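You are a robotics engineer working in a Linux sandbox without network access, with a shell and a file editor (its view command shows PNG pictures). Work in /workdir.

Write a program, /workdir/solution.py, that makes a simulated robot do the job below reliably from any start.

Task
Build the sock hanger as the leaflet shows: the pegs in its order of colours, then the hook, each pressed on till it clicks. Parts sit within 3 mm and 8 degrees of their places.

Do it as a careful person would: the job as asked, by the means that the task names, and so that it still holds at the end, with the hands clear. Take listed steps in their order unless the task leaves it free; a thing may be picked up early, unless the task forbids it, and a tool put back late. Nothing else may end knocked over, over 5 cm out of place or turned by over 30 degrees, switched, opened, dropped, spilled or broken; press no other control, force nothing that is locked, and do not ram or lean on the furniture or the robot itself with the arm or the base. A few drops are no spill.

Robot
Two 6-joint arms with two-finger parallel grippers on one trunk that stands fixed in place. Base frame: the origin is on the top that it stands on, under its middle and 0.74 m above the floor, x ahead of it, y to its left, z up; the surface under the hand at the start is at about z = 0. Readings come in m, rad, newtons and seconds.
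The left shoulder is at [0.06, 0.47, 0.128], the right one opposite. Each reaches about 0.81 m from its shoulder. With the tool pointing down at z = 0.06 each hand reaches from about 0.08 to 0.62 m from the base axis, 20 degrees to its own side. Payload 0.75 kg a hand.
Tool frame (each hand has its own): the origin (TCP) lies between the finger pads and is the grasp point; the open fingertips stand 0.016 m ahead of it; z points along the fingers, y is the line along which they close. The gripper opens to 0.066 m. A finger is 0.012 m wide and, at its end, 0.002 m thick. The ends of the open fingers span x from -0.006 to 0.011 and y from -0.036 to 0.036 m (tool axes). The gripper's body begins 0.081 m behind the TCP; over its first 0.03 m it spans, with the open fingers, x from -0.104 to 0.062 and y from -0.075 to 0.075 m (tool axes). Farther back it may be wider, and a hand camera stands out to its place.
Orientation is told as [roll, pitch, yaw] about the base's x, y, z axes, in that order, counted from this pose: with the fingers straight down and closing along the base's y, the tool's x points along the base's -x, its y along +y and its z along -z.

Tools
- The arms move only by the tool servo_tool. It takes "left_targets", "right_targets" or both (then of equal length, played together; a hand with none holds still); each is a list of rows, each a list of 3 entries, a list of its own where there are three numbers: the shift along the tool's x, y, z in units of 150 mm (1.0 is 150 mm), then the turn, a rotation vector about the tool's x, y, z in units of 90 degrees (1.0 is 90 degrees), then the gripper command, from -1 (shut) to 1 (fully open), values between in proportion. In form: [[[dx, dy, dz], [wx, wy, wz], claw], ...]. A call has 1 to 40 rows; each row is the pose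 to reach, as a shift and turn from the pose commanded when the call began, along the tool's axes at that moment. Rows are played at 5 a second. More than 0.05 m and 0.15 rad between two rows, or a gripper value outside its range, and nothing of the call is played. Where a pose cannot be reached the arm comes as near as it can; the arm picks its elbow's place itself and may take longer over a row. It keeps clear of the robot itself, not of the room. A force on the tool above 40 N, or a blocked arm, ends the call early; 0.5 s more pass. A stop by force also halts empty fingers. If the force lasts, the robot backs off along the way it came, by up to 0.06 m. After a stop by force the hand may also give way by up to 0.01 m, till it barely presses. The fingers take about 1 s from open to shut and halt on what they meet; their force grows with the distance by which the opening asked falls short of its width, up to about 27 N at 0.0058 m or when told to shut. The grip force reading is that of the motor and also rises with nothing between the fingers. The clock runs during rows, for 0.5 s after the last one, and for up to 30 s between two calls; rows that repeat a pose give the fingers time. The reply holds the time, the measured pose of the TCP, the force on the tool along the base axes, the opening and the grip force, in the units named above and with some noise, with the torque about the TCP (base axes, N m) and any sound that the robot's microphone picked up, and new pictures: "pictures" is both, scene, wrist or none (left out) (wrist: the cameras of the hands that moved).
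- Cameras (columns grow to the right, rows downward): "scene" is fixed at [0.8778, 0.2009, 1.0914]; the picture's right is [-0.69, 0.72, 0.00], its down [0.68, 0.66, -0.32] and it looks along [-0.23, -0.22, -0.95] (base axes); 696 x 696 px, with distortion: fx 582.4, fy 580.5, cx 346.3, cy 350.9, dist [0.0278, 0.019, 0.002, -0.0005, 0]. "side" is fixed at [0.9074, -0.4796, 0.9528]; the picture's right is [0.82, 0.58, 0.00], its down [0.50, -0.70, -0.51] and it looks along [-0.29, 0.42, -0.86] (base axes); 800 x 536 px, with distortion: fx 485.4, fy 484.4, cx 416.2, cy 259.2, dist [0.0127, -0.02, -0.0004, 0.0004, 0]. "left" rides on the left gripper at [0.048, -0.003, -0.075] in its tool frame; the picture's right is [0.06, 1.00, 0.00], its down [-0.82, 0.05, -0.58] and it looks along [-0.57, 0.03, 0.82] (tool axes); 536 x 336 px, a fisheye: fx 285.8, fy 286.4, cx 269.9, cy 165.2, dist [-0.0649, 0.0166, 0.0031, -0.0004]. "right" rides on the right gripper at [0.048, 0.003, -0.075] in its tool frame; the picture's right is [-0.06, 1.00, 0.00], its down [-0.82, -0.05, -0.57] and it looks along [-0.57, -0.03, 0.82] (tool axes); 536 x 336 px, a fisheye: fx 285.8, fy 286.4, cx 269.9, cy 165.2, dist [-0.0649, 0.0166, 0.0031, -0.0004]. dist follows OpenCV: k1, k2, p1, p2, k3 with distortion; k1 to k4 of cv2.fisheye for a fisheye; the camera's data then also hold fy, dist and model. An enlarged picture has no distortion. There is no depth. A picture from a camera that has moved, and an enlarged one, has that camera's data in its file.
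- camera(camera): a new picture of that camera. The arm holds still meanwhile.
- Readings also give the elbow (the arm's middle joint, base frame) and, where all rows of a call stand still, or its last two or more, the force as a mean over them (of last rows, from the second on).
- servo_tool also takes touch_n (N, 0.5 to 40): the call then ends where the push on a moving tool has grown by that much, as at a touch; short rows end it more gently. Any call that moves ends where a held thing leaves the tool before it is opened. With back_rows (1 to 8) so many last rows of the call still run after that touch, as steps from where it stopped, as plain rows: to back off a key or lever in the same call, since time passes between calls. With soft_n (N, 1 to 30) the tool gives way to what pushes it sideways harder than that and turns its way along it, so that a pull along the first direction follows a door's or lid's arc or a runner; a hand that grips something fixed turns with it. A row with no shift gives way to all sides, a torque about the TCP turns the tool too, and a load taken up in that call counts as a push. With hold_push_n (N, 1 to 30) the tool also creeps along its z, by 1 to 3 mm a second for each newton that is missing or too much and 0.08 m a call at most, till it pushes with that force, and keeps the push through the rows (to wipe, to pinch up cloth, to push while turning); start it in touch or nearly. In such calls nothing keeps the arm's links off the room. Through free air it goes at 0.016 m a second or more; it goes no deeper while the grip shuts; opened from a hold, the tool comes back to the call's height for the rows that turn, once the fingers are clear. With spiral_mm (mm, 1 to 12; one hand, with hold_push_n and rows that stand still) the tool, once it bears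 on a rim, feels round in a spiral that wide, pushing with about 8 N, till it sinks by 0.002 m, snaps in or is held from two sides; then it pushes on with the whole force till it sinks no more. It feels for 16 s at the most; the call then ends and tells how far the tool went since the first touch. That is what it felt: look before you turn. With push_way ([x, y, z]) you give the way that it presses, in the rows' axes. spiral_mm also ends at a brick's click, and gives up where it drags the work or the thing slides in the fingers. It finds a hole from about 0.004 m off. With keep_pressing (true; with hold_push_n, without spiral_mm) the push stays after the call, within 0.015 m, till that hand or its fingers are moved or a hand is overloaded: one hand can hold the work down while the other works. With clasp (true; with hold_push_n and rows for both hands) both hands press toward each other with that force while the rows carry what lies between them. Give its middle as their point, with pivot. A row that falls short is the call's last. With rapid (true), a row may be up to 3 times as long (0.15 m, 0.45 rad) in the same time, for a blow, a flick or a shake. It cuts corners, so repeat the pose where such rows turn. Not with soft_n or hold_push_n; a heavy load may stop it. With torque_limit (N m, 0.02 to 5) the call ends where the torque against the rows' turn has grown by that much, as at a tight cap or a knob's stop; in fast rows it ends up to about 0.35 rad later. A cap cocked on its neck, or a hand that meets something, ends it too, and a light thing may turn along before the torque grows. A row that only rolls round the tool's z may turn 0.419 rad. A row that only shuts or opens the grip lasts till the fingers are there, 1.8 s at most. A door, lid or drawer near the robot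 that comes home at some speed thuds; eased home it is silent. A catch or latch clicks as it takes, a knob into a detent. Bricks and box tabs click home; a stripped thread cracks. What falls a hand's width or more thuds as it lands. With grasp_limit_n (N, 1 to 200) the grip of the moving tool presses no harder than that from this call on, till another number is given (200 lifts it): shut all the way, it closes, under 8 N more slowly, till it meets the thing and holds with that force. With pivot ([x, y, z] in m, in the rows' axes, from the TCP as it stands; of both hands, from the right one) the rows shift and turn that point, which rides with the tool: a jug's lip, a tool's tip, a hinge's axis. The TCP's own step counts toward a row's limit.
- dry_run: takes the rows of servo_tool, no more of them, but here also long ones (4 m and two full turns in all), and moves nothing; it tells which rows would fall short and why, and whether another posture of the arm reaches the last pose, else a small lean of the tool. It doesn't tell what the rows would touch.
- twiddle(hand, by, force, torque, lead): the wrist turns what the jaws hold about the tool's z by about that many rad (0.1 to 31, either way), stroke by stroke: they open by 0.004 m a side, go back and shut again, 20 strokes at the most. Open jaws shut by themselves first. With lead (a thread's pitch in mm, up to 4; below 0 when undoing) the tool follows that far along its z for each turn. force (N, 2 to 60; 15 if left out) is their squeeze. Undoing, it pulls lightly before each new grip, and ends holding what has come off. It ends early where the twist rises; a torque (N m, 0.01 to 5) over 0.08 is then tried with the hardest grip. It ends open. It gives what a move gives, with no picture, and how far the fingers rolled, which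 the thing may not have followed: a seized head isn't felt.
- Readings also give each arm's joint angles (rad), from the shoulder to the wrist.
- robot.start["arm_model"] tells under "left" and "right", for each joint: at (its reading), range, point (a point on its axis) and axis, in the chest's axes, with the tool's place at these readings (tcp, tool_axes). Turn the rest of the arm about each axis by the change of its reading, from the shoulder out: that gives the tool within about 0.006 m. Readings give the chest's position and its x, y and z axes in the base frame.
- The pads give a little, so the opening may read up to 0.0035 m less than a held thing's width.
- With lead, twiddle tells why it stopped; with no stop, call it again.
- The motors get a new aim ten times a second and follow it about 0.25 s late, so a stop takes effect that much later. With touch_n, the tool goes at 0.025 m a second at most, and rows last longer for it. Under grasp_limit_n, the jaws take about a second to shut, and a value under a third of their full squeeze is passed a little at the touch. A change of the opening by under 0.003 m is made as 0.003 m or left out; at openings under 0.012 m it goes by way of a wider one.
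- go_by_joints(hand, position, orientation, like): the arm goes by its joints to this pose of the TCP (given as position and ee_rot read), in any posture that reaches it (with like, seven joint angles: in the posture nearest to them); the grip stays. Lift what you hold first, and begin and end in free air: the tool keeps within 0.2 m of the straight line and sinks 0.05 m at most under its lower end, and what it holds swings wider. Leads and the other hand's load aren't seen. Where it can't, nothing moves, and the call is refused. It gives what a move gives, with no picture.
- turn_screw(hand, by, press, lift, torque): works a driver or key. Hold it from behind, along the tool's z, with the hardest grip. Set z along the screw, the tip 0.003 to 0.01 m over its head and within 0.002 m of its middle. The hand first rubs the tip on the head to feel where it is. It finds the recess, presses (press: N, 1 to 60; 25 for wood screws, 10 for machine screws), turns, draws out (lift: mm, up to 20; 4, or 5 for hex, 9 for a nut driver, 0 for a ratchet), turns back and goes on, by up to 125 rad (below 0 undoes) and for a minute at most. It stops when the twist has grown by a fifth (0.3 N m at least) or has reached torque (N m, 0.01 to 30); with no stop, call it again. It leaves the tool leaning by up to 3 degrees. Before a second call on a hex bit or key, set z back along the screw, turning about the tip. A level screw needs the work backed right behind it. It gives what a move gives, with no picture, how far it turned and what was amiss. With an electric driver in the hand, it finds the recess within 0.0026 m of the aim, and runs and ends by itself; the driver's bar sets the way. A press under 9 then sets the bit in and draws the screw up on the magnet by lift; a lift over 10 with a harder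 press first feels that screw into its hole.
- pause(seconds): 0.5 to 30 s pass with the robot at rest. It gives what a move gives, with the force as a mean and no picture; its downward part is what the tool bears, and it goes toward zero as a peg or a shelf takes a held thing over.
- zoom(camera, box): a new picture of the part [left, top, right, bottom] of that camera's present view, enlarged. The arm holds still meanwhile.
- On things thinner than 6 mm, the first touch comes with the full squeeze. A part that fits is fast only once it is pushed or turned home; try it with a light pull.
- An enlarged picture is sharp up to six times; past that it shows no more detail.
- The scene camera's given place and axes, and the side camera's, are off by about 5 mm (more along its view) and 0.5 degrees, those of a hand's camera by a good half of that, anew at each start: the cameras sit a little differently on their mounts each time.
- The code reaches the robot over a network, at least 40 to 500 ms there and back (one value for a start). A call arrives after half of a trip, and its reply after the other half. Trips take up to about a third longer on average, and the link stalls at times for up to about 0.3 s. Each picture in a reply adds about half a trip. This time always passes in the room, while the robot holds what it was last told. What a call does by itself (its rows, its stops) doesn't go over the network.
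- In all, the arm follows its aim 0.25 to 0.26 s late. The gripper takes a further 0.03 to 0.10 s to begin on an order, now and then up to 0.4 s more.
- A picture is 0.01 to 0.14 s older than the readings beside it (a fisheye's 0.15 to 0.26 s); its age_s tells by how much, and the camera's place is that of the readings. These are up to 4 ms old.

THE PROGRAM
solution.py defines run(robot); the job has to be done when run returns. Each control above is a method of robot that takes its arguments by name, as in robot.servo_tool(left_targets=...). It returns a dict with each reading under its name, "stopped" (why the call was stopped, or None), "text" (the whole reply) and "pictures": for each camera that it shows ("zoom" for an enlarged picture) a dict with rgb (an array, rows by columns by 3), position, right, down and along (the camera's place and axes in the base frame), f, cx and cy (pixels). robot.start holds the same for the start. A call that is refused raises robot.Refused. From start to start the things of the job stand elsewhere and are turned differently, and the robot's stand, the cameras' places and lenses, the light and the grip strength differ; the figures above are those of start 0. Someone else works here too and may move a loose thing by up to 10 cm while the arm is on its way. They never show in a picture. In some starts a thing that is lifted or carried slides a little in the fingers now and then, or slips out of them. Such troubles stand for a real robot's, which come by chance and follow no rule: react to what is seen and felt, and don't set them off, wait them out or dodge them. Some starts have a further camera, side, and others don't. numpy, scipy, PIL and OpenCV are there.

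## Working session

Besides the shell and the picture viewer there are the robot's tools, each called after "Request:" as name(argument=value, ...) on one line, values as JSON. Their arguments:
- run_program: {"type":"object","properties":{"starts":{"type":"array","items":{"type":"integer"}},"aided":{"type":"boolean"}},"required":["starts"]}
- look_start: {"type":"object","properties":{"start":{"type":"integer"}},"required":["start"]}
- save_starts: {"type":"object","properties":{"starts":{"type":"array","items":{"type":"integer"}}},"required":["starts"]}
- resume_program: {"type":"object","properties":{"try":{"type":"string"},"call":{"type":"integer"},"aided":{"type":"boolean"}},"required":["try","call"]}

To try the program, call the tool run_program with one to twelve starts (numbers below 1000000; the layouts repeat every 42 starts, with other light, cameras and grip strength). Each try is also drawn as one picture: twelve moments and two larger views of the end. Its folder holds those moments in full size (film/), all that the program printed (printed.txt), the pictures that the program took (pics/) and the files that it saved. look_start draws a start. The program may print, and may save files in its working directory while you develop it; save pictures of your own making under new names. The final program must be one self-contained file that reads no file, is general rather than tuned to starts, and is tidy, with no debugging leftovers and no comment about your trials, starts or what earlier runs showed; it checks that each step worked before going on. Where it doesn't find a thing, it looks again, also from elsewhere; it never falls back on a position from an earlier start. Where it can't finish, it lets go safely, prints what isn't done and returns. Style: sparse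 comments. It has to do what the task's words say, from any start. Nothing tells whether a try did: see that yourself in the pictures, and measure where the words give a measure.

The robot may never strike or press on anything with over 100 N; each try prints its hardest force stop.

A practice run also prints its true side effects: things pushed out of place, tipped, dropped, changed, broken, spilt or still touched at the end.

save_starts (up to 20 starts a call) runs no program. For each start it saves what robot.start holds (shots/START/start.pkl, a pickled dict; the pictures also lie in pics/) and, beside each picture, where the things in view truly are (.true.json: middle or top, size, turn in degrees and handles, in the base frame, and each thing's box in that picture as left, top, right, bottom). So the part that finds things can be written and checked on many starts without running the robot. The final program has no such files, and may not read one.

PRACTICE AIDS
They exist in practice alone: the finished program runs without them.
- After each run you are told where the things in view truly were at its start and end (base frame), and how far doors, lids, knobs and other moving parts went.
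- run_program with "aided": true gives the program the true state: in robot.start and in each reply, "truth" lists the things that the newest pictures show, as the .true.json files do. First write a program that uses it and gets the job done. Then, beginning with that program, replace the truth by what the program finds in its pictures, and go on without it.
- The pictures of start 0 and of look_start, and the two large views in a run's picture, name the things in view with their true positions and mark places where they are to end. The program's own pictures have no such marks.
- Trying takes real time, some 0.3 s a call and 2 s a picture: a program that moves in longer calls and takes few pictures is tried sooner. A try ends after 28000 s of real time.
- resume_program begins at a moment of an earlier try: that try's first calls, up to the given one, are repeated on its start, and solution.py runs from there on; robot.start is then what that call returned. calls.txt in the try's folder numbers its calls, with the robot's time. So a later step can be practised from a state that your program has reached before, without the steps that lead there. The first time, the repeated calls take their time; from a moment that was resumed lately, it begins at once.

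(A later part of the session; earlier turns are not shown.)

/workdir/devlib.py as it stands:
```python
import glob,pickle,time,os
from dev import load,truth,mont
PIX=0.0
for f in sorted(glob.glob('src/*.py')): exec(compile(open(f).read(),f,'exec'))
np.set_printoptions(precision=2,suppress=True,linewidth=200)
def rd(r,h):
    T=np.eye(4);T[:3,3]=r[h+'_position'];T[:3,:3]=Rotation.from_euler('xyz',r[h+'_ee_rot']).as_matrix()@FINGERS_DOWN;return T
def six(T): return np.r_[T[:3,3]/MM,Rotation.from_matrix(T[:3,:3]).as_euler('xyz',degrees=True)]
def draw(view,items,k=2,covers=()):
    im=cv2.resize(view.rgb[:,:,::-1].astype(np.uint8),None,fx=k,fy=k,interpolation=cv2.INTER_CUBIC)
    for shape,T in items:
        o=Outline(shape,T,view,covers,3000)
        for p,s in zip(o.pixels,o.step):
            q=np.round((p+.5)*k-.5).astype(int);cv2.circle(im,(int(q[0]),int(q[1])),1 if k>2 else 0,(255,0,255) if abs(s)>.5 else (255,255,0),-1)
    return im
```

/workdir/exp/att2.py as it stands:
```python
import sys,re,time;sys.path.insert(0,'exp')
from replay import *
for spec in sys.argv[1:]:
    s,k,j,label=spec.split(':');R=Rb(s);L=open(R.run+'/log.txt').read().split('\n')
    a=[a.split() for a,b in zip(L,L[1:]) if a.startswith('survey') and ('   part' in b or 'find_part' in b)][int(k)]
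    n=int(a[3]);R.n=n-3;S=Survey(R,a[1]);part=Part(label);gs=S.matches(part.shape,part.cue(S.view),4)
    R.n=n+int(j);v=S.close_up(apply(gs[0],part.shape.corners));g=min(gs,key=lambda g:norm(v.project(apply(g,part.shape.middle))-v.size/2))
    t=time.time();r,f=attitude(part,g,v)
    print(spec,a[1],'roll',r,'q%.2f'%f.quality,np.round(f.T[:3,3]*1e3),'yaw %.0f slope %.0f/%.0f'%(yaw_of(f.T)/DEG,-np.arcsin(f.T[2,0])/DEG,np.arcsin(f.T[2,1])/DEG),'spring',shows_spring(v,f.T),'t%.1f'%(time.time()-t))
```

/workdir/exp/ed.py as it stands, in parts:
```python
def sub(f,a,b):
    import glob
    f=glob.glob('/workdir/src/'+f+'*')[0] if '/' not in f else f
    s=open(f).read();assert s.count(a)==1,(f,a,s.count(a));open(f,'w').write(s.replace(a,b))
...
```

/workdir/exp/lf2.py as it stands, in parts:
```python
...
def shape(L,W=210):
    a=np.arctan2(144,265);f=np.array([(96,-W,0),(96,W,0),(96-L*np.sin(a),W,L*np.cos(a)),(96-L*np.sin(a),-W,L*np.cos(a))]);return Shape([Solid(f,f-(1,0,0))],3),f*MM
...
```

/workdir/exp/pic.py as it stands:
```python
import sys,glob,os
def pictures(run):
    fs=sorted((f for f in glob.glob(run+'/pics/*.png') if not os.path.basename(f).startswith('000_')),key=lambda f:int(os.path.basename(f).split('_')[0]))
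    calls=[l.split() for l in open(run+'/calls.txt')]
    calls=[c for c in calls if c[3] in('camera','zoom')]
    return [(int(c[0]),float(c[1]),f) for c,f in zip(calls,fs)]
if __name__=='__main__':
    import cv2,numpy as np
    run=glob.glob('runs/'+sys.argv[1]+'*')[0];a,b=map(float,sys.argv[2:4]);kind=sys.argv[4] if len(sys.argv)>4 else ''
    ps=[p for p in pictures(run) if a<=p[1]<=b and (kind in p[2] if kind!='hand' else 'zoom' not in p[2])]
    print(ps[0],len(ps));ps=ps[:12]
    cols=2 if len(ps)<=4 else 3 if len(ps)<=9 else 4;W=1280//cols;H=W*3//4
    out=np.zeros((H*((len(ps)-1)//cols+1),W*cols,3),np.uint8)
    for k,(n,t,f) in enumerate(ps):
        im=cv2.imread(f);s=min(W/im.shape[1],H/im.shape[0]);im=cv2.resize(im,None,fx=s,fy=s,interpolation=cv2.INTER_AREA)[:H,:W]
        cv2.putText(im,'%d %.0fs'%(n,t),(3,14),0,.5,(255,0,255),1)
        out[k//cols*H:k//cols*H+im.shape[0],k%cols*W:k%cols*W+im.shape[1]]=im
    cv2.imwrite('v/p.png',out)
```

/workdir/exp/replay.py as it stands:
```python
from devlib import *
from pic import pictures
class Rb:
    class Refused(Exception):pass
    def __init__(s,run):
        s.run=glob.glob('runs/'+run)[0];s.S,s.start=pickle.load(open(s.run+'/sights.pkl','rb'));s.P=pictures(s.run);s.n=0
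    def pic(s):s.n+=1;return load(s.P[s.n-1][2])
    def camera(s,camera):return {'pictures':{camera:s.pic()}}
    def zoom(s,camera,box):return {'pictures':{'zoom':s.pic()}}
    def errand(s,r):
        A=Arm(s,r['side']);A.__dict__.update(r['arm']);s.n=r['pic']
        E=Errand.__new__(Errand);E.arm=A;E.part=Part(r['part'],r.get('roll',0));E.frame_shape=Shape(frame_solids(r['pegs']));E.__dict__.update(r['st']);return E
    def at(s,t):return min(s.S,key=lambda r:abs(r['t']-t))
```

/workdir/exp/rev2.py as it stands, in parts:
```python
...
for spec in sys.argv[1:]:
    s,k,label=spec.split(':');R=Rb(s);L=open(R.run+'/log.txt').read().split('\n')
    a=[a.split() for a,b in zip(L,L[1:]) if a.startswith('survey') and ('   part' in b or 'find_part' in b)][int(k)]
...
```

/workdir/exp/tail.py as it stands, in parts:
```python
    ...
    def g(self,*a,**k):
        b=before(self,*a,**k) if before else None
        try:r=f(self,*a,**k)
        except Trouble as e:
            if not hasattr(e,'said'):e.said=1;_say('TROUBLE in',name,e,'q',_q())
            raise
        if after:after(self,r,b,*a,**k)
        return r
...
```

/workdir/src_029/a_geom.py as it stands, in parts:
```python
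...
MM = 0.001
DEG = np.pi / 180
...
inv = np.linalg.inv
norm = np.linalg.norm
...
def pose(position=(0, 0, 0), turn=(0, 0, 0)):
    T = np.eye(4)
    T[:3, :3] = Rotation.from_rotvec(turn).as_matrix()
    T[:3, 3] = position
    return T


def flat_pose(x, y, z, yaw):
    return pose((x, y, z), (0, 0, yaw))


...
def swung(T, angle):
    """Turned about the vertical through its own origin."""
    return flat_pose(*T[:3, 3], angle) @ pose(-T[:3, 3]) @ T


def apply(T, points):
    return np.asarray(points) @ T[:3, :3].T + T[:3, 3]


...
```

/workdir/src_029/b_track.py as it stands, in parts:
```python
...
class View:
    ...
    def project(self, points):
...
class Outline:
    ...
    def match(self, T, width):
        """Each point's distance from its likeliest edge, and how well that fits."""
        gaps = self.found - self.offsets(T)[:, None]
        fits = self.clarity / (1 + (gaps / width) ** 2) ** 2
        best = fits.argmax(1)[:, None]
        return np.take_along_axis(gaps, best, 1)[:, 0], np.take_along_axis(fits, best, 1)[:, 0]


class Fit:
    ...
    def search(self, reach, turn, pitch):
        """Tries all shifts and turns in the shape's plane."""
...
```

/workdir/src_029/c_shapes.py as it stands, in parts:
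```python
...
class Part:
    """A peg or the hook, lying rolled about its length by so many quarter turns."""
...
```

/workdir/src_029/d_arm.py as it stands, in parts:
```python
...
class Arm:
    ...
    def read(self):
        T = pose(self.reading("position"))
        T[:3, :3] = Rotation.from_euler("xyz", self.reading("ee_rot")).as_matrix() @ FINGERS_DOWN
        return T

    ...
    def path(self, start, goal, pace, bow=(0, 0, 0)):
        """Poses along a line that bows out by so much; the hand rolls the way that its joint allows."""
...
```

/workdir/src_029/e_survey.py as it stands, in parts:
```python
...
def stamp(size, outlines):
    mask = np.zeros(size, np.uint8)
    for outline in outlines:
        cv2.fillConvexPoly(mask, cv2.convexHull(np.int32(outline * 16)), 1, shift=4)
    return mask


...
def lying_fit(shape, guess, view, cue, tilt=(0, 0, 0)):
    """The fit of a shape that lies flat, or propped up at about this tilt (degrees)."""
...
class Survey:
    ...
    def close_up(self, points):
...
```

View /workdir/v/a.png

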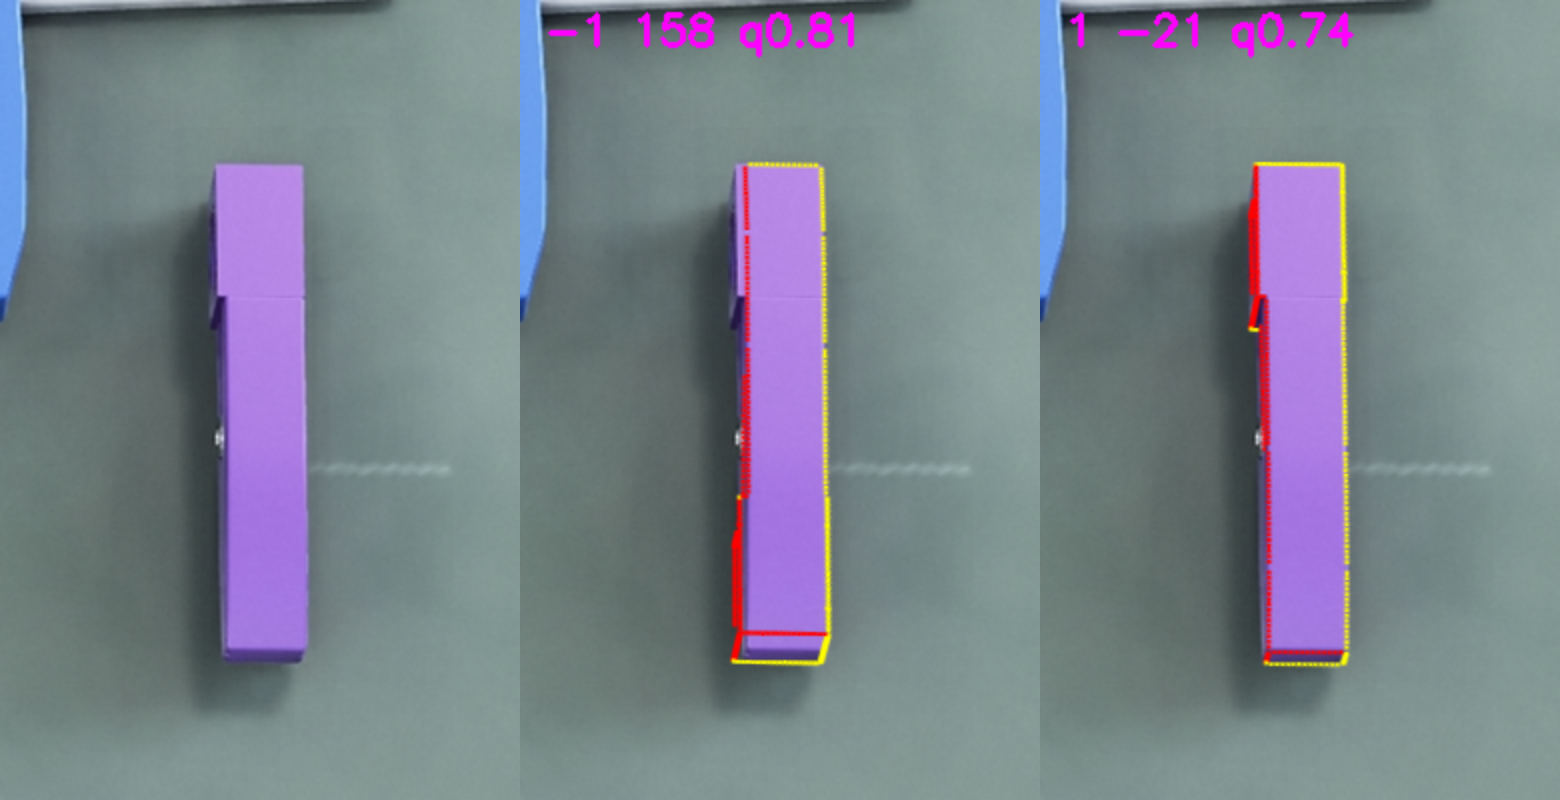

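```bash
cd /workdir && cat > exp/rev3.py <<'E'
import sys,re,time;sys.path.insert(0,'exp')
from replay import *
for s in sys.argv[1:]:
    R=Rb(s);L=open(R.run+'/log.txt').read().split('\n');last=None
    for a,b in zip(L,L[1:]):
        if not(a.startswith('survey') and '   part' in b and re.search('ROLL-?1',b) and 'SLOPE' not in b):continue
        w=b.replace('(',' ').replace(')',' ').split();label=w[1];x,y,yaw=map(float,w[3:6])
        if last and abs(last[0]-x)+abs(last[1]-y)<4:continue
        last=x,y
        a=a.split();n=int(a[3]);R.n=n-3
        try:S=Survey(R,a[1])
        except Exception as e:print(s,'skip');continue
        part=Part(label);g=flat_pose(x*MM,y*MM,0,yaw*DEG)
        for j in range(5):
            R.n=n+j;v=S.close_up(apply(g,part.shape.corners))
            if norm(v.project(apply(g,part.shape.middle))-v.size/2)<90 and v.focal[0]>2000:break
        else:print(s,'no pic');continue
        middle=pose(part.shape.middle);rev=swung(g@middle,np.pi)@inv(middle);r0=int(re.search('ROLL(-?1)',b)[1])
        fits=[lying_fit(Part(label,roll).shape,T,v,part.cue) for T in(g,rev) for roll in(r0,-r0)]
        q=[f.quality for f in fits]
        al=[np.mean(f.last[0].match(f.T,.6*f.last[0].reach)[1]) for f in fits]
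        cue=fits[0].cues[0]
        masks=[stamp(cue.shape,[v.project(apply(f.T,so.corners)) for so in f.shape.solids])>0 for f in fits]
        own=cue>.5*np.median(cue[masks[0]]);U=np.any(masks,0)
        iou=[(m&own).sum()/((m|own)&U).sum() for m in masks]
        f=lambda z,k=100:' '.join('%3.0f'%(k*u) for u in z)+' [%d]'%np.argmax(z)
        print(s[9:],'%-6s %4.0f %4.0f %4.0f'%(label,x,y,yaw),a[1],'| q',f(q),'| all',f(al),'| iou',f(iou,1000),flush=True)
E
(./py exp/rev3.py 029_start197 029_start183 028_start193 028_start187 > v/r1.txt 2>&1 & ./py exp/rev3.py 029_start191 029_start193 029_start199 026_start193 028_start150 027_start191 027_start150 > v/r2.txt 2>&1; wait); cat v/r1.txt v/r2.txt
```

```text
197 orange  550 -160  -63 scene | q  83  63  43  46 [0] | all  76  57   8  12 [0] | iou 984 956 880 899 [0]
197 yellow  474  -48  -15 scene | q  82  60  45  62 [0] | all  61  49  39  49 [0] | iou 947 939 903 909 [0]
197 yellow  503  -60   -9 scene | q  86  64  49  75 [0] | all  73  61  37  45 [0] | iou 966 950 914 918 [0]
197 green   507    1  -19 scene | q  81  63  40  68 [0] | all  67  54  31  42 [0] | iou 956 934 904 904 [0]
197 teal    518   49  -15 scene | q  77  66  53  43 [0] | all  68  56  30  33 [0] | iou 959 946 911 908 [0]
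197 teal    522   42  -12 scene | q  77  66  51  46 [0] | all  67  57  32  30 [0] | iou 959 949 883 911 [0]
197 teal    390  156    1 scene | q  63  51  42  41 [0] | all  59  44  26  14 [0] | iou 972 963 908 895 [0]
197 blue    505   68  -14 scene | q  74  55  46  63 [0] | all  63  40  31  49 [0] | iou 949 938 906 915 [0]
197 purple  538  112  -25 scene | q  76  59  46  66 [0] | all  70  30  33  52 [0] | iou 966 951 891 893 [0]
197 purple  609   82  156 scene | q  80  57  53  74 [0] | all  55  43  42  69 [3] | iou 905 899 943 972 [3]
197 purple  634   81  158 scene | q  81  65  45  74 [0] | all  59  47  42  70 [3] | iou 901 892 925 956 [3]
183 orange  504  -57   -1 scene | q  86  56  60  48 [0] | all  62  39  35  46 [0] | iou 952 947 899 916 [0]
183 green   368  102   80 scene | q  76  54  33  37 [0] | all  70  54  20  14 [0] | iou 972 947 880 880 [0]
193 green   604 -174    0 scene | q  79  55  43  45 [0] | all  82  60  37  19 [0] | iou 975 949 894 890 [0]
193 teal    497   22  -11 scene | q  72  49  43  53 [0] | all  70  49  20  19 [0] | iou 946 921 885 912 [0]
193 teal    506   32  -16 scene | q  77  53  46  58 [0] | all  71  33  45  50 [0] | iou 938 918 910 905 [0]
187 green   458  -40   -6 scene | q  78  61  45  37 [0] | all  68  56  34  23 [0] | iou 940 940 892 911 [1]
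187 blue    458  124  -27 scene | q  76  56  45  65 [0] | all  54  47  22  39 [0] | iou 923 894 909 890 [0]
187 blue    512  195    0 scene | q  70  51  43  50 [0] | all  62  46  36  33 [0] | iou 977 966 917 913 [0]
191 red     356 -197   80 scene | q  85  61  38  46 [0] | all  75  50  17  33 [0] | iou 951 932 861 858 [0]
191 red     351 -212   80 scene | q  86  62  37  44 [0] | all  75  49  29  32 [0] | iou 959 940 846 864 [0]
191 blue    421  160   -0 scene | q  83  56  40  45 [0] | all  73  30  12  24 [0] | iou 975 953 901 888 [0]
193 yellow  342 -178    0 scene | q  77  54  40  46 [0] | all  78  56  33  21 [0] | iou 965 958 905 895 [0]
193 blue    507  119    1 scene | q  82  54  51  81 [0] | all  65  52  33  54 [0] | iou 952 936 894 908 [0]
193 yellow  521  -48  -16 scene | q  75  48  46  54 [0] | all  66  37  20  28 [0] | iou 964 951 886 905 [0]
193 yellow  381 -178   -0 scene | q  77  57  41  39 [0] | all  78  58  36  15 [0] | iou 962 957 898 903 [0]
191 red     469 -183  -20 scene | q  75  55  53  39 [0] | all  58  46  25  30 [0] | iou 976 952 917 903 [0]
150 red     516 -226   22 scene | q  71  55  47  70 [0] | all  61  39  31  48 [0] | iou 970 955 888 903 [0]
150 red     589 -197 -158 scene | q  72  51  53  70 [0] | all  49  14  41  64 [3] | iou 903 898 952 972 [3]
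150 red     408   82   56 scene | q  83  59  40  43 [0] | all  77  55  29  32 [0] | iou 978 958 864 879 [0]
150 green   519  -56   -9 scene | q  79  59  56  40 [0] | all  69  41  25  23 [0] | iou 968 937 933 915 [0]
150 green   545  -59   -3 scene | q  75  59  41  66 [0] | all  74  47  40  53 [0] | iou 970 947 909 916 [0]
```

```bash
cd /workdir && grep -c detail src/b_track.py src/e_survey.py; cat > /tmp/e.py <<'E'
import sys;sys.path.insert(0,'exp')
from ed import sub
sub('b','''        self.quality = self.evidence = 0.0
''','''        self.quality = self.detail = self.evidence = 0.0
''')
sub('b','''    """The pose of a shape in one or more views, within a spread about a guess."""
''','''    """The pose of a shape within a spread about a guess; quality rates its outer edges, detail all of them."""
''')
sub('b','''        fits = [o.match(self.T, 0.6 * o.reach)[1][abs(o.step) > 0.5] for o in self.last]
        self.quality = sum(f.sum() for f in fits) / (sum(map(len, fits)) + 10)
        self.evidence = sum(o.stride * (f - 0.35).sum() for o, f in zip(self.last, fits))
''','''        every = [o.match(self.T, 0.6 * o.reach)[1] for o in self.last]
        outer = [fits[abs(o.step) > 0.5] for o, fits in zip(self.last, every)]
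        self.quality, self.detail = (sum(map(np.sum, fits)) / (sum(map(len, fits)) + 10) for fits in (outer, every))
        self.evidence = sum(o.stride * (fits - 0.35).sum() for o, fits in zip(self.last, outer))
''')
sub('b','best = (-1, 0, self.x)','best = (-1, 0, 0, self.x)')
sub('b','(self.quality, self.evidence, self.x), key=first)','(self.quality, self.detail, self.evidence, self.x), key=first)')
sub('b','self.quality, self.evidence, self.x = best','self.quality, self.detail, self.evidence, self.x = best')
sub('e','''        return max(fits, key=lambda pair: pair[1].quality * (0.7 if pair[0] else 1))
''','''        roll, fit = max(fits, key=lambda pair: pair[1].quality * (0.7 if pair[0] else 1))
        if roll:  # on its side, a peg has much the same outline either way round
            return max(filter(first, fits), key=lambda pair: pair[1].detail)
        return roll, fit
''')
E
python3 /tmp/e.py && ./mk && awk 'length>118 {print FILENAME": "FNR}' src/*.py; diff -r src src_029 | grep -c '^[<>]'; ./py exp/att2.py 029_start197:-1:0:purple 029_start197:-2:0:purple 029_start197:-6:0:purple
```

```text
src/b_track.py:0
src/e_survey.py:0
22
029_start197:-1:0:purple scene roll 1 q0.74 [586. 100.   0.] yaw -21 slope -0/-0 spring False t1.0
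029_start197:-2:0:purple scene roll 1 q0.75 [561. 103.   0.] yaw -24 slope -0/-0 spring False t1.1
029_start197:-6:0:purple scene roll 1 q0.77 [538. 111.   0.] yaw -25 slope -0/0 spring False t1.2
```

Request:
run_program(starts=[202,203,204,205,206,207,208,209,210,211,212,213])

```text
start 202: the program ran to its end; ended at 697 s after 552 calls; force stops 0; side effects: none; picture: runs/030_start202/film.png
truly, at the start (base frame, m): sock hanger frame middle [0.435, 0.01, 0.009], turned 81.0 degrees; red sock peg middle [0.41, -0.315, 0.011], turned 111.0 degrees; orange sock peg middle [0.511, 0.322, 0.011], turned 90.0 degrees; yellow sock peg middle [0.513, -0.276, 0.011], turned 111.0 degrees; green sock peg middle [0.552, -0.379, 0.011], turned 111.0 degrees; teal sock peg middle [0.512, 0.387, 0.011], turned 90.0 degrees; blue sock peg middle [0.45, -0.418, 0.011], turned 111.0 degrees; purple sock peg middle [0.511, 0.257, 0.011], turned 90.0 degrees; hanger hook middle [0.397, 0.323, 0.01], turned 90.0 degrees; hanger leaflet middle [0.181, -0.019, 0.133], turned 85.0 degrees; hanger hook tray middle [0.455, 0.323, 0.007], turned 90.0 degrees; hanger peg tray middle [0.484, -0.346, 0.007], turned 111.0 degrees
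truly, at the end (base frame, m): sock hanger frame middle [0.423, 0.001, 0.009], turned 81.0 degrees; red sock peg middle [0.458, -0.157, 0.011], turned 81.0 degrees; orange sock peg middle [0.466, -0.108, 0.012], turned 81.0 degrees; yellow sock peg middle [0.474, -0.059, 0.012], turned 81.0 degrees; green sock peg middle [0.483, -0.009, 0.012], turned 81.0 degrees; teal sock peg middle [0.491, 0.04, 0.012], turned 81.0 degrees; blue sock peg middle [0.499, 0.09, 0.012], turned 82.0 degrees; purple sock peg middle [0.507, 0.139, 0.012], turned 81.0 degrees; hanger hook middle [0.361, 0.011, 0.011], turned 81.0 degrees; hanger peg tray middle [0.484, -0.346, 0.007], turned 111.0 degrees; hanger hook tray middle [0.455, 0.323, 0.007], turned 90.0 degrees
The sock hanger is built.
real 1347 s

start 203: the program ran to its end; ended at 794 s after 571 calls; force stops 0; side effects: none; picture: runs/030_start203/film.png
truly, at the start (base frame, m): sock hanger frame middle [0.458, 0.012, 0.009], turned 89.0 degrees; red sock peg middle [0.461, -0.269, 0.011], turned 80.0 degrees; orange sock peg middle [0.561, 0.314, 0.011], turned 81.0 degrees; yellow sock peg middle [0.569, -0.289, 0.011], turned 80.0 degrees; green sock peg middle [0.55, -0.397, 0.011], turned 80.0 degrees; teal sock peg middle [0.571, 0.379, 0.011], turned 81.0 degrees; blue sock peg middle [0.441, -0.378, 0.011], turned 80.0 degrees; purple sock peg middle [0.551, 0.25, 0.011], turned 81.0 degrees; hanger hook middle [0.448, 0.332, 0.01], turned 81.0 degrees; hanger leaflet middle [0.189, 0.014, 0.133], turned 93.0 degrees; hanger hook tray middle [0.505, 0.323, 0.007], turned 81.0 degrees; hanger peg tray middle [0.508, -0.334, 0.007], turned 80.0 degrees
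truly, at the end (base frame, m): sock hanger frame middle [0.43, 0.015, 0.009], turned 90.0 degrees; red sock peg middle [0.489, -0.135, 0.011], turned 90.0 degrees; orange sock peg middle [0.49, -0.085, 0.011], turned 90.0 degrees; yellow sock peg middle [0.49, -0.035, 0.012], turned 89.0 degrees; green sock peg middle [0.49, 0.015, 0.012], turned 89.0 degrees; teal sock peg middle [0.491, 0.064, 0.012], turned 88.0 degrees; blue sock peg middle [0.491, 0.115, 0.012], turned 90.0 degrees; purple sock peg middle [0.492, 0.165, 0.012], turned 90.0 degrees; hanger hook middle [0.367, 0.016, 0.011], turned 90.0 degrees; hanger peg tray middle [0.508, -0.334, 0.007], turned 80.0 degrees; hanger hook tray middle [0.505, 0.323, 0.007], turned 81.0 degrees
The sock hanger is built.
real 1380 s

start 204: the program ran to its end; ended at 760 s after 533 calls; force stops 0; side effects: none; picture: runs/030_start204/film.png
truly, at the start (base frame, m): sock hanger frame middle [0.445, 0.009, 0.009], turned 93.0 degrees; red sock peg middle [0.465, -0.251, 0.011], turned 73.0 degrees; orange sock peg middle [0.579, 0.334, 0.011], turned 90.0 degrees; yellow sock peg middle [0.571, -0.282, 0.011], turned 73.0 degrees; green sock peg middle [0.539, -0.388, 0.011], turned 73.0 degrees; teal sock peg middle [0.579, 0.399, 0.011], turned 90.0 degrees; blue sock peg middle [0.434, -0.356, 0.011], turned 73.0 degrees; purple sock peg middle [0.58, 0.269, 0.011], turned 90.0 degrees; hanger hook middle [0.465, 0.334, 0.01], turned 90.0 degrees; hanger leaflet middle [0.2, -0.015, 0.133], turned 93.0 degrees; hanger peg tray middle [0.505, -0.32, 0.007], turned 73.0 degrees
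truly, at the end (base frame, m): sock hanger frame middle [0.447, 0.005, 0.009], turned 94.0 degrees; red sock peg middle [0.517, -0.14, 0.011], turned 94.0 degrees; orange sock peg middle [0.514, -0.091, 0.011], turned 94.0 degrees; yellow sock peg middle [0.51, -0.041, 0.012], turned 93.0 degrees; green sock peg middle [0.507, 0.009, 0.012], turned 94.0 degrees; teal sock peg middle [0.504, 0.059, 0.012], turned 94.0 degrees; blue sock peg middle [0.501, 0.109, 0.011], turned 94.0 degrees; purple sock peg middle [0.498, 0.159, 0.012], turned 94.0 degrees; hanger hook middle [0.384, 0.001, 0.011], turned 94.0 degrees; hanger peg tray middle [0.505, -0.32, 0.007], turned 73.0 degrees; hanger hook tray middle [0.523, 0.334, 0.007], turned 90.0 degrees
The sock hanger is built.
real 1264 s

start 205: the program ran to its end; ended at 769 s after 621 calls; force stops 0; side effects: none; picture: runs/030_start205/film.png
truly, at the start (base frame, m): sock hanger frame middle [0.482, 0.021, 0.009], turned 105.0 degrees; red sock peg middle [0.472, -0.274, 0.011], turned 100.0 degrees; orange sock peg middle [0.561, 0.372, 0.011], turned 90.0 degrees; yellow sock peg middle [0.58, -0.255, 0.011], turned 100.0 degrees; green sock peg middle [0.599, -0.363, 0.011], turned 100.0 degrees; teal sock peg middle [0.561, 0.437, 0.011], turned 90.0 degrees; blue sock peg middle [0.491, -0.382, 0.011], turned 100.0 degrees; purple sock peg middle [0.561, 0.307, 0.011], turned 90.0 degrees; hanger hook middle [0.447, 0.372, 0.01], turned 90.0 degrees; hanger leaflet middle [0.218, 0.008, 0.133], turned 83.0 degrees; hanger hook tray middle [0.504, 0.372, 0.007], turned 90.0 degrees
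truly, at the end (base frame, m): sock hanger frame middle [0.457, 0.019, 0.009], turned 103.0 degrees; red sock peg middle [0.551, -0.113, 0.012], turned 104.0 degrees; orange sock peg middle [0.539, -0.064, 0.011], turned 103.0 degrees; yellow sock peg middle [0.527, -0.015, 0.012], turned 104.0 degrees; green sock peg middle [0.516, 0.033, 0.012], turned 104.0 degrees; teal sock peg middle [0.504, 0.082, 0.012], turned 104.0 degrees; blue sock peg middle [0.493, 0.13, 0.011], turned 103.0 degrees; purple sock peg middle [0.481, 0.179, 0.012], turned 104.0 degrees; hanger hook middle [0.396, 0.005, 0.011], turned 103.0 degrees; hanger hook tray middle [0.504, 0.372, 0.007], turned 90.0 degrees; hanger peg tray middle [0.539, -0.318, 0.007], turned 100.0 degrees
Setback: the red peg is not where it was seen.
The sock hanger is built.
real 1428 s

start 206: the program ran to its end; ended at 945 s after 636 calls; force stops 0; side effects: none; picture: runs/030_start206/film.png
truly, at the start (base frame, m): sock hanger frame middle [0.46, -0.007, 0.009], turned 77.0 degrees; red sock peg middle [0.452, -0.268, 0.011], turned 87.0 degrees; orange sock peg middle [0.578, 0.334, 0.011], turned 94.0 degrees; yellow sock peg middle [0.562, -0.274, 0.011], turned 87.0 degrees; green sock peg middle [0.556, -0.384, 0.011], turned 87.0 degrees; teal sock peg middle [0.573, 0.399, 0.011], turned 94.0 degrees; blue sock peg middle [0.446, -0.378, 0.011], turned 87.0 degrees; purple sock peg middle [0.582, 0.269, 0.011], turned 94.0 degrees; hanger hook middle [0.464, 0.326, 0.01], turned 94.0 degrees; hanger leaflet middle [0.215, 0.0, 0.133], turned 80.0 degrees; hanger peg tray middle [0.507, -0.326, 0.007], turned 87.0 degrees; hanger hook tray middle [0.521, 0.33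, 0.007], turned 94.0 degrees
truly, at the end (base frame, m): sock hanger frame middle [0.459, -0.005, 0.009], turned 78.0 degrees; red sock peg middle [0.486, -0.165, 0.011], turned 78.0 degrees; orange sock peg middle [0.497, -0.116, 0.011], turned 78.0 degrees; yellow sock peg middle [0.507, -0.067, 0.012], turned 78.0 degrees; green sock peg middle [0.518, -0.018, 0.011], turned 78.0 degrees; teal sock peg middle [0.529, 0.03, 0.012], turned 77.0 degrees; blue sock peg middle [0.539, 0.079, 0.012], turned 78.0 degrees; purple sock peg middle [0.55, 0.128, 0.012], turned 77.0 degrees; hanger hook middle [0.397, 0.008, 0.011], turned 78.0 degrees; hanger peg tray middle [0.507, -0.326, 0.007], turned 87.0 degrees; hanger hook tray middle [0.521, 0.33, 0.007], turned 94.0 degrees
The sock hanger is built.
real 1522 s

start 207: the program ran to its end; ended at 639 s after 519 calls; force stops 0; side effects: none; picture: runs/030_start207/film.png
truly, at the start (base frame, m): sock hanger frame middle [0.436, 0.01, 0.009], turned 90.0 degrees; red sock peg middle [0.421, -0.245, 0.011], turned 91.0 degrees; orange sock peg middle [0.516, 0.314, 0.011], turned 84.0 degrees; yellow sock peg middle [0.531, -0.242, 0.011], turned 91.0 degrees; green sock peg middle [0.534, -0.352, 0.011], turned 91.0 degrees; teal sock peg middle [0.523, 0.379, 0.011], turned 84.0 degrees; blue sock peg middle [0.424, -0.355, 0.011], turned 91.0 degrees; purple sock peg middle [0.509, 0.25, 0.011], turned 84.0 degrees; hanger hook middle [0.402, 0.327, 0.01], turned 84.0 degrees; hanger leaflet middle [0.188, 0.035, 0.133], turned 85.0 degrees; hanger hook tray middle [0.459, 0.321, 0.007], turned 84.0 degrees; hanger peg tray middle [0.481, -0.299, 0.007], turned 91.0 degrees
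truly, at the end (base frame, m): sock hanger frame middle [0.431, 0.009, 0.009], turned 90.0 degrees; red sock peg middle [0.492, -0.141, 0.012], turned 91.0 degrees; orange sock peg middle [0.491, -0.091, 0.012], turned 90.0 degrees; yellow sock peg middle [0.491, -0.041, 0.012], turned 90.0 degrees; green sock peg middle [0.491, 0.009, 0.012], turned 90.0 degrees; teal sock peg middle [0.491, 0.059, 0.012], turned 90.0 degrees; blue sock peg middle [0.491, 0.109, 0.011], turned 90.0 degrees; purple sock peg middle [0.491, 0.159, 0.012], turned 90.0 degrees; hanger hook middle [0.368, 0.009, 0.011], turned 90.0 degrees; hanger hook tray middle [0.459, 0.321, 0.007], turned 84.0 degrees; hanger peg tray middle [0.481, -0.299, 0.007], turned 91.0 degrees
The sock hanger is built.
real 1168 s

start 208: the program ran to its end; ended at 802 s after 640 calls; force stops 0; side effects: none; picture: runs/030_start208/film.png
truly, at the start (base frame, m): sock hanger frame middle [0.476, 0.005, 0.009], turned 87.0 degrees; red sock peg middle [0.427, -0.263, 0.011], turned 95.0 degrees; orange sock peg middle [0.56, 0.362, 0.011], turned 108.0 degrees; yellow sock peg middle [0.537, -0.254, 0.011], turned 95.0 degrees; green sock peg middle [0.546, -0.364, 0.011], turned 95.0 degrees; teal sock peg middle [0.539, 0.424, 0.011], turned 108.0 degrees; blue sock peg middle [0.436, -0.373, 0.011], turned 95.0 degrees; purple sock peg middle [0.58, 0.301, 0.011], turned 108.0 degrees; hanger hook middle [0.451, 0.327, 0.01], turned 108.0 degrees; hanger leaflet middle [0.204, -0.025, 0.133], turned 79.0 degrees; hanger peg tray middle [0.49, -0.313, 0.007], turned 95.0 degrees; hanger hook tray middle [0.506, 0.345, 0.007], turned 108.0 degrees
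truly, at the end (base frame, m): sock hanger frame middle [0.463, -0.011, 0.009], turned 88.0 degrees; red sock peg middle [0.519, -0.163, 0.011], turned 88.0 degrees; orange sock peg middle [0.521, -0.113, 0.011], turned 88.0 degrees; yellow sock peg middle [0.522, -0.063, 0.011], turned 89.0 degrees; green sock peg middle [0.524, -0.013, 0.011], turned 88.0 degrees; teal sock peg middle [0.525, 0.037, 0.012], turned 88.0 degrees; blue sock peg middle [0.527, 0.087, 0.012], turned 89.0 degrees; purple sock peg middle [0.528, 0.137, 0.012], turned 88.0 degrees; hanger hook middle [0.4, -0.009, 0.011], turned 88.0 degrees; hanger hook tray middle [0.506, 0.345, 0.007], turned 108.0 degrees; hanger peg tray middle [0.49, -0.313, 0.007], turned 95.0 degrees
Setback: the orange peg slid in the fingers.
Setback: the blue peg slid in the fingers.
The sock hanger is built.
real 1458 s

start 209: the program ran to its end; ended at 794 s after 639 calls; force stops 0; side effects: none; picture: runs/030_start209/film.png
truly, at the start (base frame, m): sock hanger frame middle [0.48, 0.044, 0.009], turned 92.0 degrees; red sock peg middle [0.428, -0.292, 0.011], turned 104.0 degrees; orange sock peg middle [0.559, 0.377, 0.011], turned 93.0 degrees; yellow sock peg middle [0.535, -0.266, 0.011], turned 104.0 degrees; green sock peg middle [0.561, -0.373, 0.011], turned 104.0 degrees; teal sock peg middle [0.555, 0.442, 0.011], turned 93.0 degrees; blue sock peg middle [0.454, -0.399, 0.011], turned 104.0 degrees; purple sock peg middle [0.563, 0.313, 0.011], turned 93.0 degrees; hanger hook middle [0.444, 0.371, 0.01], turned 93.0 degrees; hanger leaflet middle [0.21, 0.003, 0.133], turned 83.0 degrees; hanger hook tray middle [0.502, 0.374, 0.007], turned 93.0 degrees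; hanger peg tray middle [0.498, -0.332, 0.007], turned 104.0 degrees
truly, at the end (base frame, m): sock hanger frame middle [0.469, 0.065, 0.009], turned 92.0 degrees; red sock peg middle [0.534, -0.083, 0.011], turned 91.0 degrees; orange sock peg middle [0.532, -0.033, 0.012], turned 92.0 degrees; yellow sock peg middle [0.531, 0.017, 0.012], turned 92.0 degrees; green sock peg middle [0.529, 0.067, 0.012], turned 92.0 degrees; teal sock peg middle [0.527, 0.117, 0.012], turned 92.0 degrees; blue sock peg middle [0.526, 0.167, 0.012], turned 92.0 degrees; purple sock peg middle [0.524, 0.217, 0.012], turned 92.0 degrees; hanger hook middle [0.406, 0.063, 0.011], turned 92.0 degrees; hanger hook tray middle [0.502, 0.374, 0.007], turned 93.0 degrees; hanger peg tray middle [0.498, -0.332, 0.007], turned 104.0 degrees
Setback: the left arm was stopped: stopped in row 7 (left hand): the held thing left the tool; the commanded pose is now the measured one.
The sock hanger is built.
real 1407 s

start 210: the program ran to its end; ended at 857 s after 587 calls; force stops 0; side effects: none; picture: runs/030_start210/film.png
truly, at the start (base frame, m): sock hanger frame middle [0.475, 0.004, 0.009], turned 104.0 degrees; red sock peg middle [0.504, -0.274, 0.011], turned 78.0 degrees; orange sock peg middle [0.56, 0.389, 0.011], turned 106.0 degrees; yellow sock peg middle [0.612, -0.296, 0.011], turned 78.0 degrees; green sock peg middle [0.589, -0.404, 0.011], turned 78.0 degrees; teal sock peg middle [0.542, 0.451, 0.011], turned 106.0 degrees; blue sock peg middle [0.482, -0.382, 0.011], turned 78.0 degrees; purple sock peg middle [0.577, 0.326, 0.011], turned 106.0 degrees; hanger hook middle [0.45, 0.357, 0.01], turned 106.0 degrees; hanger leaflet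 middle [0.224, -0.029, 0.133], turned 83.0 degrees; hanger hook tray middle [0.505, 0.373, 0.007], turned 106.0 degrees; hanger peg tray middle [0.55, -0.34, 0.007], turned 78.0 degrees
truly, at the end (base frame, m): sock hanger frame middle [0.453, -0.01, 0.009], turned 104.0 degrees; red sock peg middle [0.547, -0.141, 0.012], turned 105.0 degrees; orange sock peg middle [0.535, -0.093, 0.011], turned 104.0 degrees; yellow sock peg middle [0.523, -0.044, 0.011], turned 104.0 degrees; green sock peg middle [0.511, 0.004, 0.011], turned 104.0 degrees; teal sock peg middle [0.499, 0.053, 0.012], turned 104.0 degrees; blue sock peg middle [0.487, 0.101, 0.012], turned 104.0 degrees; purple sock peg middle [0.475, 0.15, 0.012], turned 104.0 degrees; hanger hook middle [0.391, -0.025, 0.011], turned 104.0 degrees; hanger hook tray middle [0.505, 0.373, 0.007], turned 106.0 degrees; hanger peg tray middle [0.55, -0.34, 0.007], turned 78.0 degrees
The sock hanger is built.
real 1424 s

start 211: the program ran to its end; ended at 855 s after 626 calls; force stops 0; side effects: none; picture: runs/030_start211/film.png
truly, at the start (base frame, m): sock hanger frame middle [0.442, -0.011, 0.009], turned 105.0 degrees; red sock peg middle [0.46, -0.322, 0.011], turned 106.0 degrees; orange sock peg middle [0.558, 0.356, 0.011], turned 99.0 degrees; yellow sock peg middle [0.566, -0.293, 0.011], turned 106.0 degrees; green sock peg middle [0.595, -0.399, 0.011], turned 106.0 degrees; teal sock peg middle [0.548, 0.42, 0.011], turned 99.0 degrees; blue sock peg middle [0.49, -0.428, 0.011], turned 106.0 degrees; purple sock peg middle [0.567, 0.292, 0.011], turned 99.0 degrees; hanger hook middle [0.444, 0.339, 0.01], turned 99.0 degrees; hanger leaflet middle [0.2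, -0.021, 0.133], turned 86.0 degrees; hanger hook tray middle [0.501, 0.347, 0.007], turned 99.0 degrees
truly, at the end (base frame, m): sock hanger frame middle [0.441, -0.015, 0.009], turned 106.0 degrees; red sock peg middle [0.54, -0.143, 0.013], turned 105.0 degrees; orange sock peg middle [0.527, -0.095, 0.012], turned 106.0 degrees; yellow sock peg middle [0.513, -0.047, 0.011], turned 106.0 degrees; green sock peg middle [0.5, 0.001, 0.012], turned 106.0 degrees; teal sock peg middle [0.486, 0.049, 0.012], turned 106.0 degrees; blue sock peg middle [0.472, 0.098, 0.012], turned 106.0 degrees; purple sock peg middle [0.459, 0.146, 0.012], turned 106.0 degrees; hanger hook middle [0.381, -0.032, 0.011], turned 106.0 degrees; hanger hook tray middle [0.501, 0.347, 0.007], turned 99.0 degrees; hanger peg tray middle [0.531, -0.36, 0.007], turned 106.0 degrees
Setback: the orange peg is not where it was seen.
Setback: the orange peg slid in the fingers.
Setback: the blue peg slid in the fingers.
The sock hanger is built.
real 1505 s

start 212: the program ran to its end; ended at 815 s after 597 calls; force stops 0; side effects: none; picture: runs/030_start212/film.png
truly, at the start (base frame, m): sock hanger frame middle [0.486, 0.01, 0.009], turned 90.0 degrees; red sock peg middle [0.426, -0.323, 0.011], turned 122.0 degrees; orange sock peg middle [0.57, 0.383, 0.011], turned 115.0 degrees; yellow sock peg middle [0.518, -0.264, 0.011], turned 122.0 degrees; green sock peg middle [0.577, -0.357, 0.011], turned 122.0 degrees; teal sock peg middle [0.542, 0.442, 0.011], turned 115.0 degrees; blue sock peg middle [0.485, -0.416, 0.011], turned 122.0 degrees; purple sock peg middle [0.597, 0.324, 0.011], turned 115.0 degrees; hanger hook middle [0.466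, 0.334, 0.01], turned 115.0 degrees; hanger leaflet middle [0.193, 0.045, 0.133], turned 86.0 degrees; hanger peg tray middle [0.504, -0.338, 0.007], turned 122.0 degrees; hanger hook tray middle [0.518, 0.359, 0.007], turned 115.0 degrees
truly, at the end (base frame, m): sock hanger frame middle [0.484, 0.028, 0.009], turned 90.0 degrees; red sock peg middle [0.543, -0.123, 0.012], turned 90.0 degrees; orange sock peg middle [0.543, -0.073, 0.011], turned 90.0 degrees; yellow sock peg middle [0.543, -0.023, 0.011], turned 90.0 degrees; green sock peg middle [0.544, 0.027, 0.011], turned 90.0 degrees; teal sock peg middle [0.544, 0.077, 0.012], turned 90.0 degrees; blue sock peg middle [0.545, 0.127, 0.011], turned 89.0 degrees; purple sock peg middle [0.545, 0.177, 0.012], turned 89.0 degrees; hanger hook middle [0.42, 0.029, 0.011], turned 89.0 degrees; hanger peg tray middle [0.504, -0.338, 0.007], turned 122.0 degrees; hanger hook tray middle [0.518, 0.359, 0.007], turned 115.0 degrees
Setback: the orange peg is not where it was seen.
The sock hanger is built.
real 1454 s

start 213: the program ran to its end; ended at 729 s after 604 calls; force stops 0; side effects: none; picture: runs/030_start213/film.png
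truly, at the start (base frame, m): sock hanger frame middle [0.478, 0.051, 0.009], turned 77.0 degrees; red sock peg middle [0.454, -0.249, 0.011], turned 83.0 degrees; orange sock peg middle [0.567, 0.364, 0.011], turned 81.0 degrees; yellow sock peg middle [0.563, -0.262, 0.011], turned 83.0 degrees; green sock peg middle [0.551, -0.371, 0.011], turned 83.0 degrees; teal sock peg middle [0.577, 0.428, 0.011], turned 81.0 degrees; blue sock peg middle [0.441, -0.358, 0.011], turned 83.0 degrees; purple sock peg middle [0.557, 0.3, 0.011], turned 81.0 degrees; hanger hook middle [0.454, 0.383, 0.01], turned 81.0 degrees; hanger leaflet middle [0.199, 0.015, 0.133], turned 78.0 degrees; hanger peg tray middle [0.505, -0.31, 0.007], turned 83.0 degrees; hanger hook tray middle [0.511, 0.373, 0.007], turned 81.0 degrees
truly, at the end (base frame, m): sock hanger frame middle [0.499, 0.079, 0.009], turned 78.0 degrees; red sock peg middle [0.527, -0.08, 0.011], turned 78.0 degrees; orange sock peg middle [0.537, -0.031, 0.012], turned 77.0 degrees; yellow sock peg middle [0.548, 0.018, 0.012], turned 79.0 degrees; green sock peg middle [0.558, 0.067, 0.012], turned 78.0 degrees; teal sock peg middle [0.568, 0.116, 0.012], turned 78.0 degrees; blue sock peg middle [0.578, 0.165, 0.012], turned 78.0 degrees; purple sock peg middle [0.589, 0.214, 0.012], turned 78.0 degrees; hanger hook middle [0.437, 0.093, 0.011], turned 78.0 degrees; hanger hook tray middle [0.511, 0.373, 0.007], turned 81.0 degrees; hanger peg tray middle [0.505, -0.31, 0.007], turned 83.0 degrees
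The sock hanger is built.
real 1363 s
```

```bash
cd /workdir && cp -r src src_030; awk '/PLAN red/{f=1} f{print} /seat red/{exit}' runs/030_start211/log.txt | tail -24 | cut -c1-190
```

```text
PLAN red peg right lean 10 mount m25
  take 
   loose [-10.5  20.8  56.3] moved [ -0.0  -0.0   0.0   0.0  -0.0  -0.0] 80 t29 F[ -3.3  -1.1   1.2] w66.1 
   loose [ -2.4  -1.9  21.0] moved [  0.0  -0.0   0.0   0.0   0.0   0.0] 81 t32 F[  0.4   0.2   1.0] w31.9 
   loose [  0.4  -0.8   4.8] moved [ -0.0   0.0   0.0  -0.0  -0.0  -0.0] 82 t34 F[ -0.4   0.5   1.7] w31.9 
   loose [ -0.5  -0.7  -0.9] moved [ -0.0   0.0  -0.0   0.0   0.0   0.0] 71 t36 F[  0.0   0.1   1.5] w31.9 
  thread 79 79
   frame [  7.1  -2.6  72.7   0.4   0.4   1.6] corr [ -7.9  -0.6  -2.1] held [  0.3   0.8   3.5] 79 79 85 85 60/244 65/260 83/221 81/121 t44 F[ -3.8  -4.3   0.7] w15.6 
   frame [ -4.6  -2.6  22.4  -0.3   0.9  -0.3] corr [  0.2  -0.4  -0.2] held [  0.3   0.8   3.5] 79 79 78 t48 F[  1.8   0.1   1.6] w15.6 
   frame [ -0.4  -0.6  21.3   0.2   0.0  -0.1] corr [ -0.3  -0.2  -0.0] held [  0.3   0.8   3.5] 80 80 78 t50 F[ -4.0  -4.2  -0.4] w15.6 
   frame [  0.6   0.1  16.4   0.2  -0.0  -0.1] corr [  0.1  -0.0   0.1] held [  0.3   0.8   3.5] 78 78 77 t52 F[  0.2   0.3   1.7] w15.6 
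   frame [  0.0   0.1  10.1  -0.1  -0.0   0.1] corr [  0.1  -0.2   0.3] held [  0.3   0.9   3.5] 79 79 74 t54 F[ -1.8  -0.2   2.6] w15.6 
   frame [  0.0   0.1   6.9  -0.2  -0.1   0.0] corr [  0.3  -0.1  -0.3] held [  0.3   0.9   3.5] 77 77 75 t56 F[ -2.3  -1.9   5.0] w15.6 
  press 
   bear 5 dz-1.2 t59 F[  0.1  -0.5  10.3] w15.6 
  TEXT servo_tool heard: snap
   bear 5 dz-3.8 t61 F[  2.5   2.0  10.2] w15.6 snap
   end [  0.7   0.4   1.7   0.1  -0.2  -0.2] t63 F[  0.4   0.9  -1.0] w15.6 snap
survey scene pic 37 leaflet (200 2 -4) frame (475 19 15) 90 90 74
   seat red peg on its stud [ -0.8  -0.2  -0.7] 67
```

View /workdir/runs/030_start211/film.png

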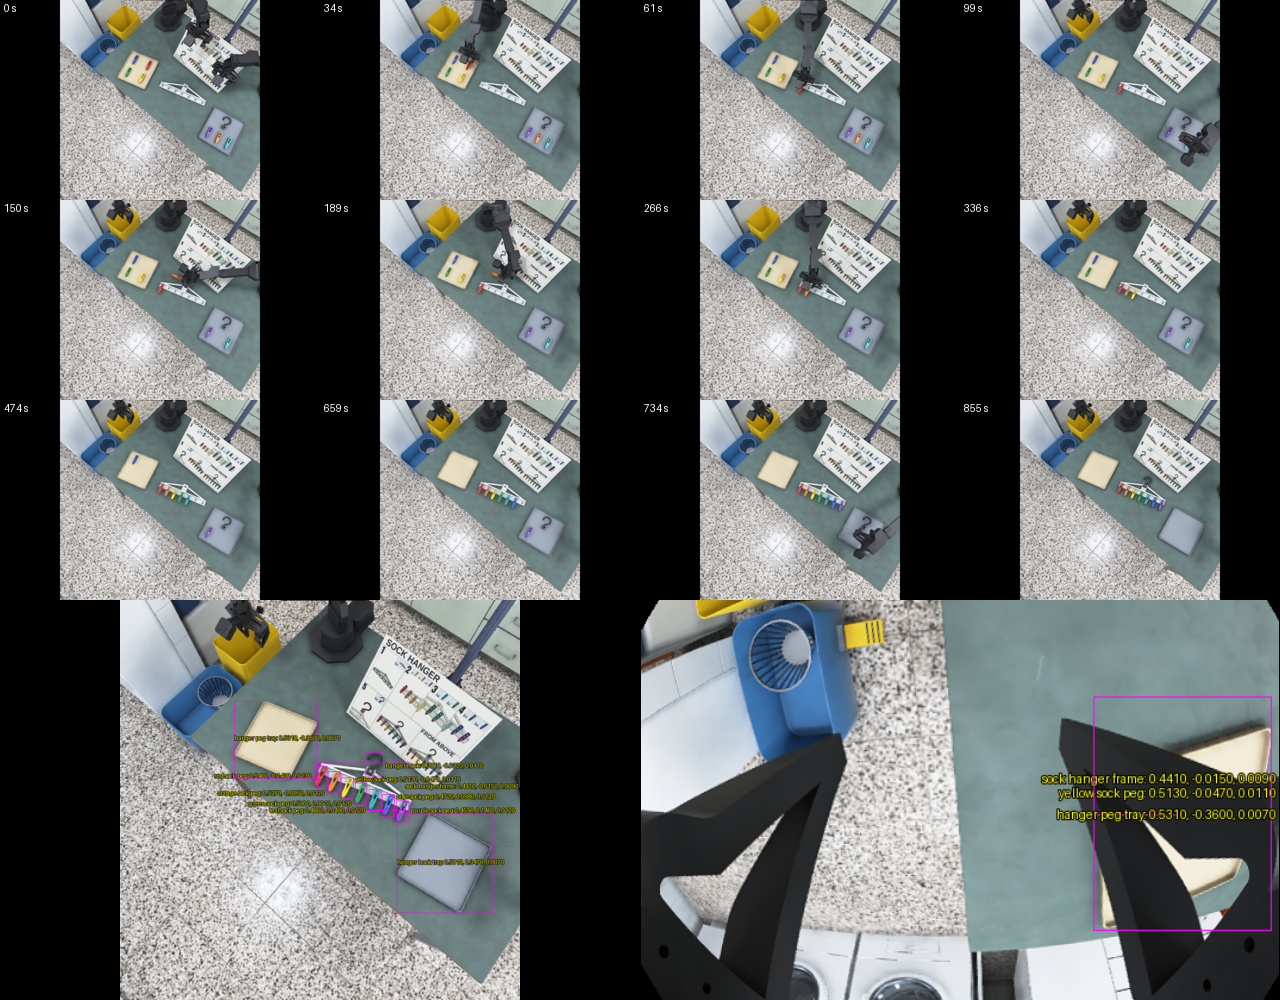

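```bash
cd /workdir; cat > exp/endz.py <<'E'
import glob,re,numpy as np
Z=[]
for f in sorted(glob.glob('runs/0[23][2360]_*/log.txt')):
    L=open(f).read().split('\n')
    for a,b in zip(L,L[1:]):
        if a.startswith('   bear') and b.startswith('   end') and 'snap' in b:
            v=[float(x) for x in re.findall(r'-?\d+\.\d',b)[:6]];F=[float(x) for x in re.findall(r'-?\d+\.\d',a.split('F')[1])[:3]]
            Z.append(v+[F[2]])
Z=np.array(Z);np.set_printoptions(precision=1,suppress=True)
print(len(Z));print(np.percentile(Z,[0,1,10,50,90,99,100],axis=0))
print(np.corrcoef(Z[:,2],Z[:,6])[0,1])
E
./py exp/endz.py
```

```text
465
[[-4.5 -4.2 -3.  -1.5 -0.8 -0.7  8.7]
 [-3.3 -3.3 -0.8 -1.1 -0.5 -0.6 10.1]
 [-2.  -1.4 -0.4 -0.6 -0.2 -0.3 13.6]
 [-0.4  0.   0.   0.   0.2  0.  18.4]
 [ 0.6  1.3  0.6  0.5  0.9  0.2 22.8]
 [ 1.1  3.1  1.5  1.   1.5  0.5 26.1]
 [ 1.7  4.2  2.7  1.3  2.6  0.8 27.3]]
-0.2886628646408462
```

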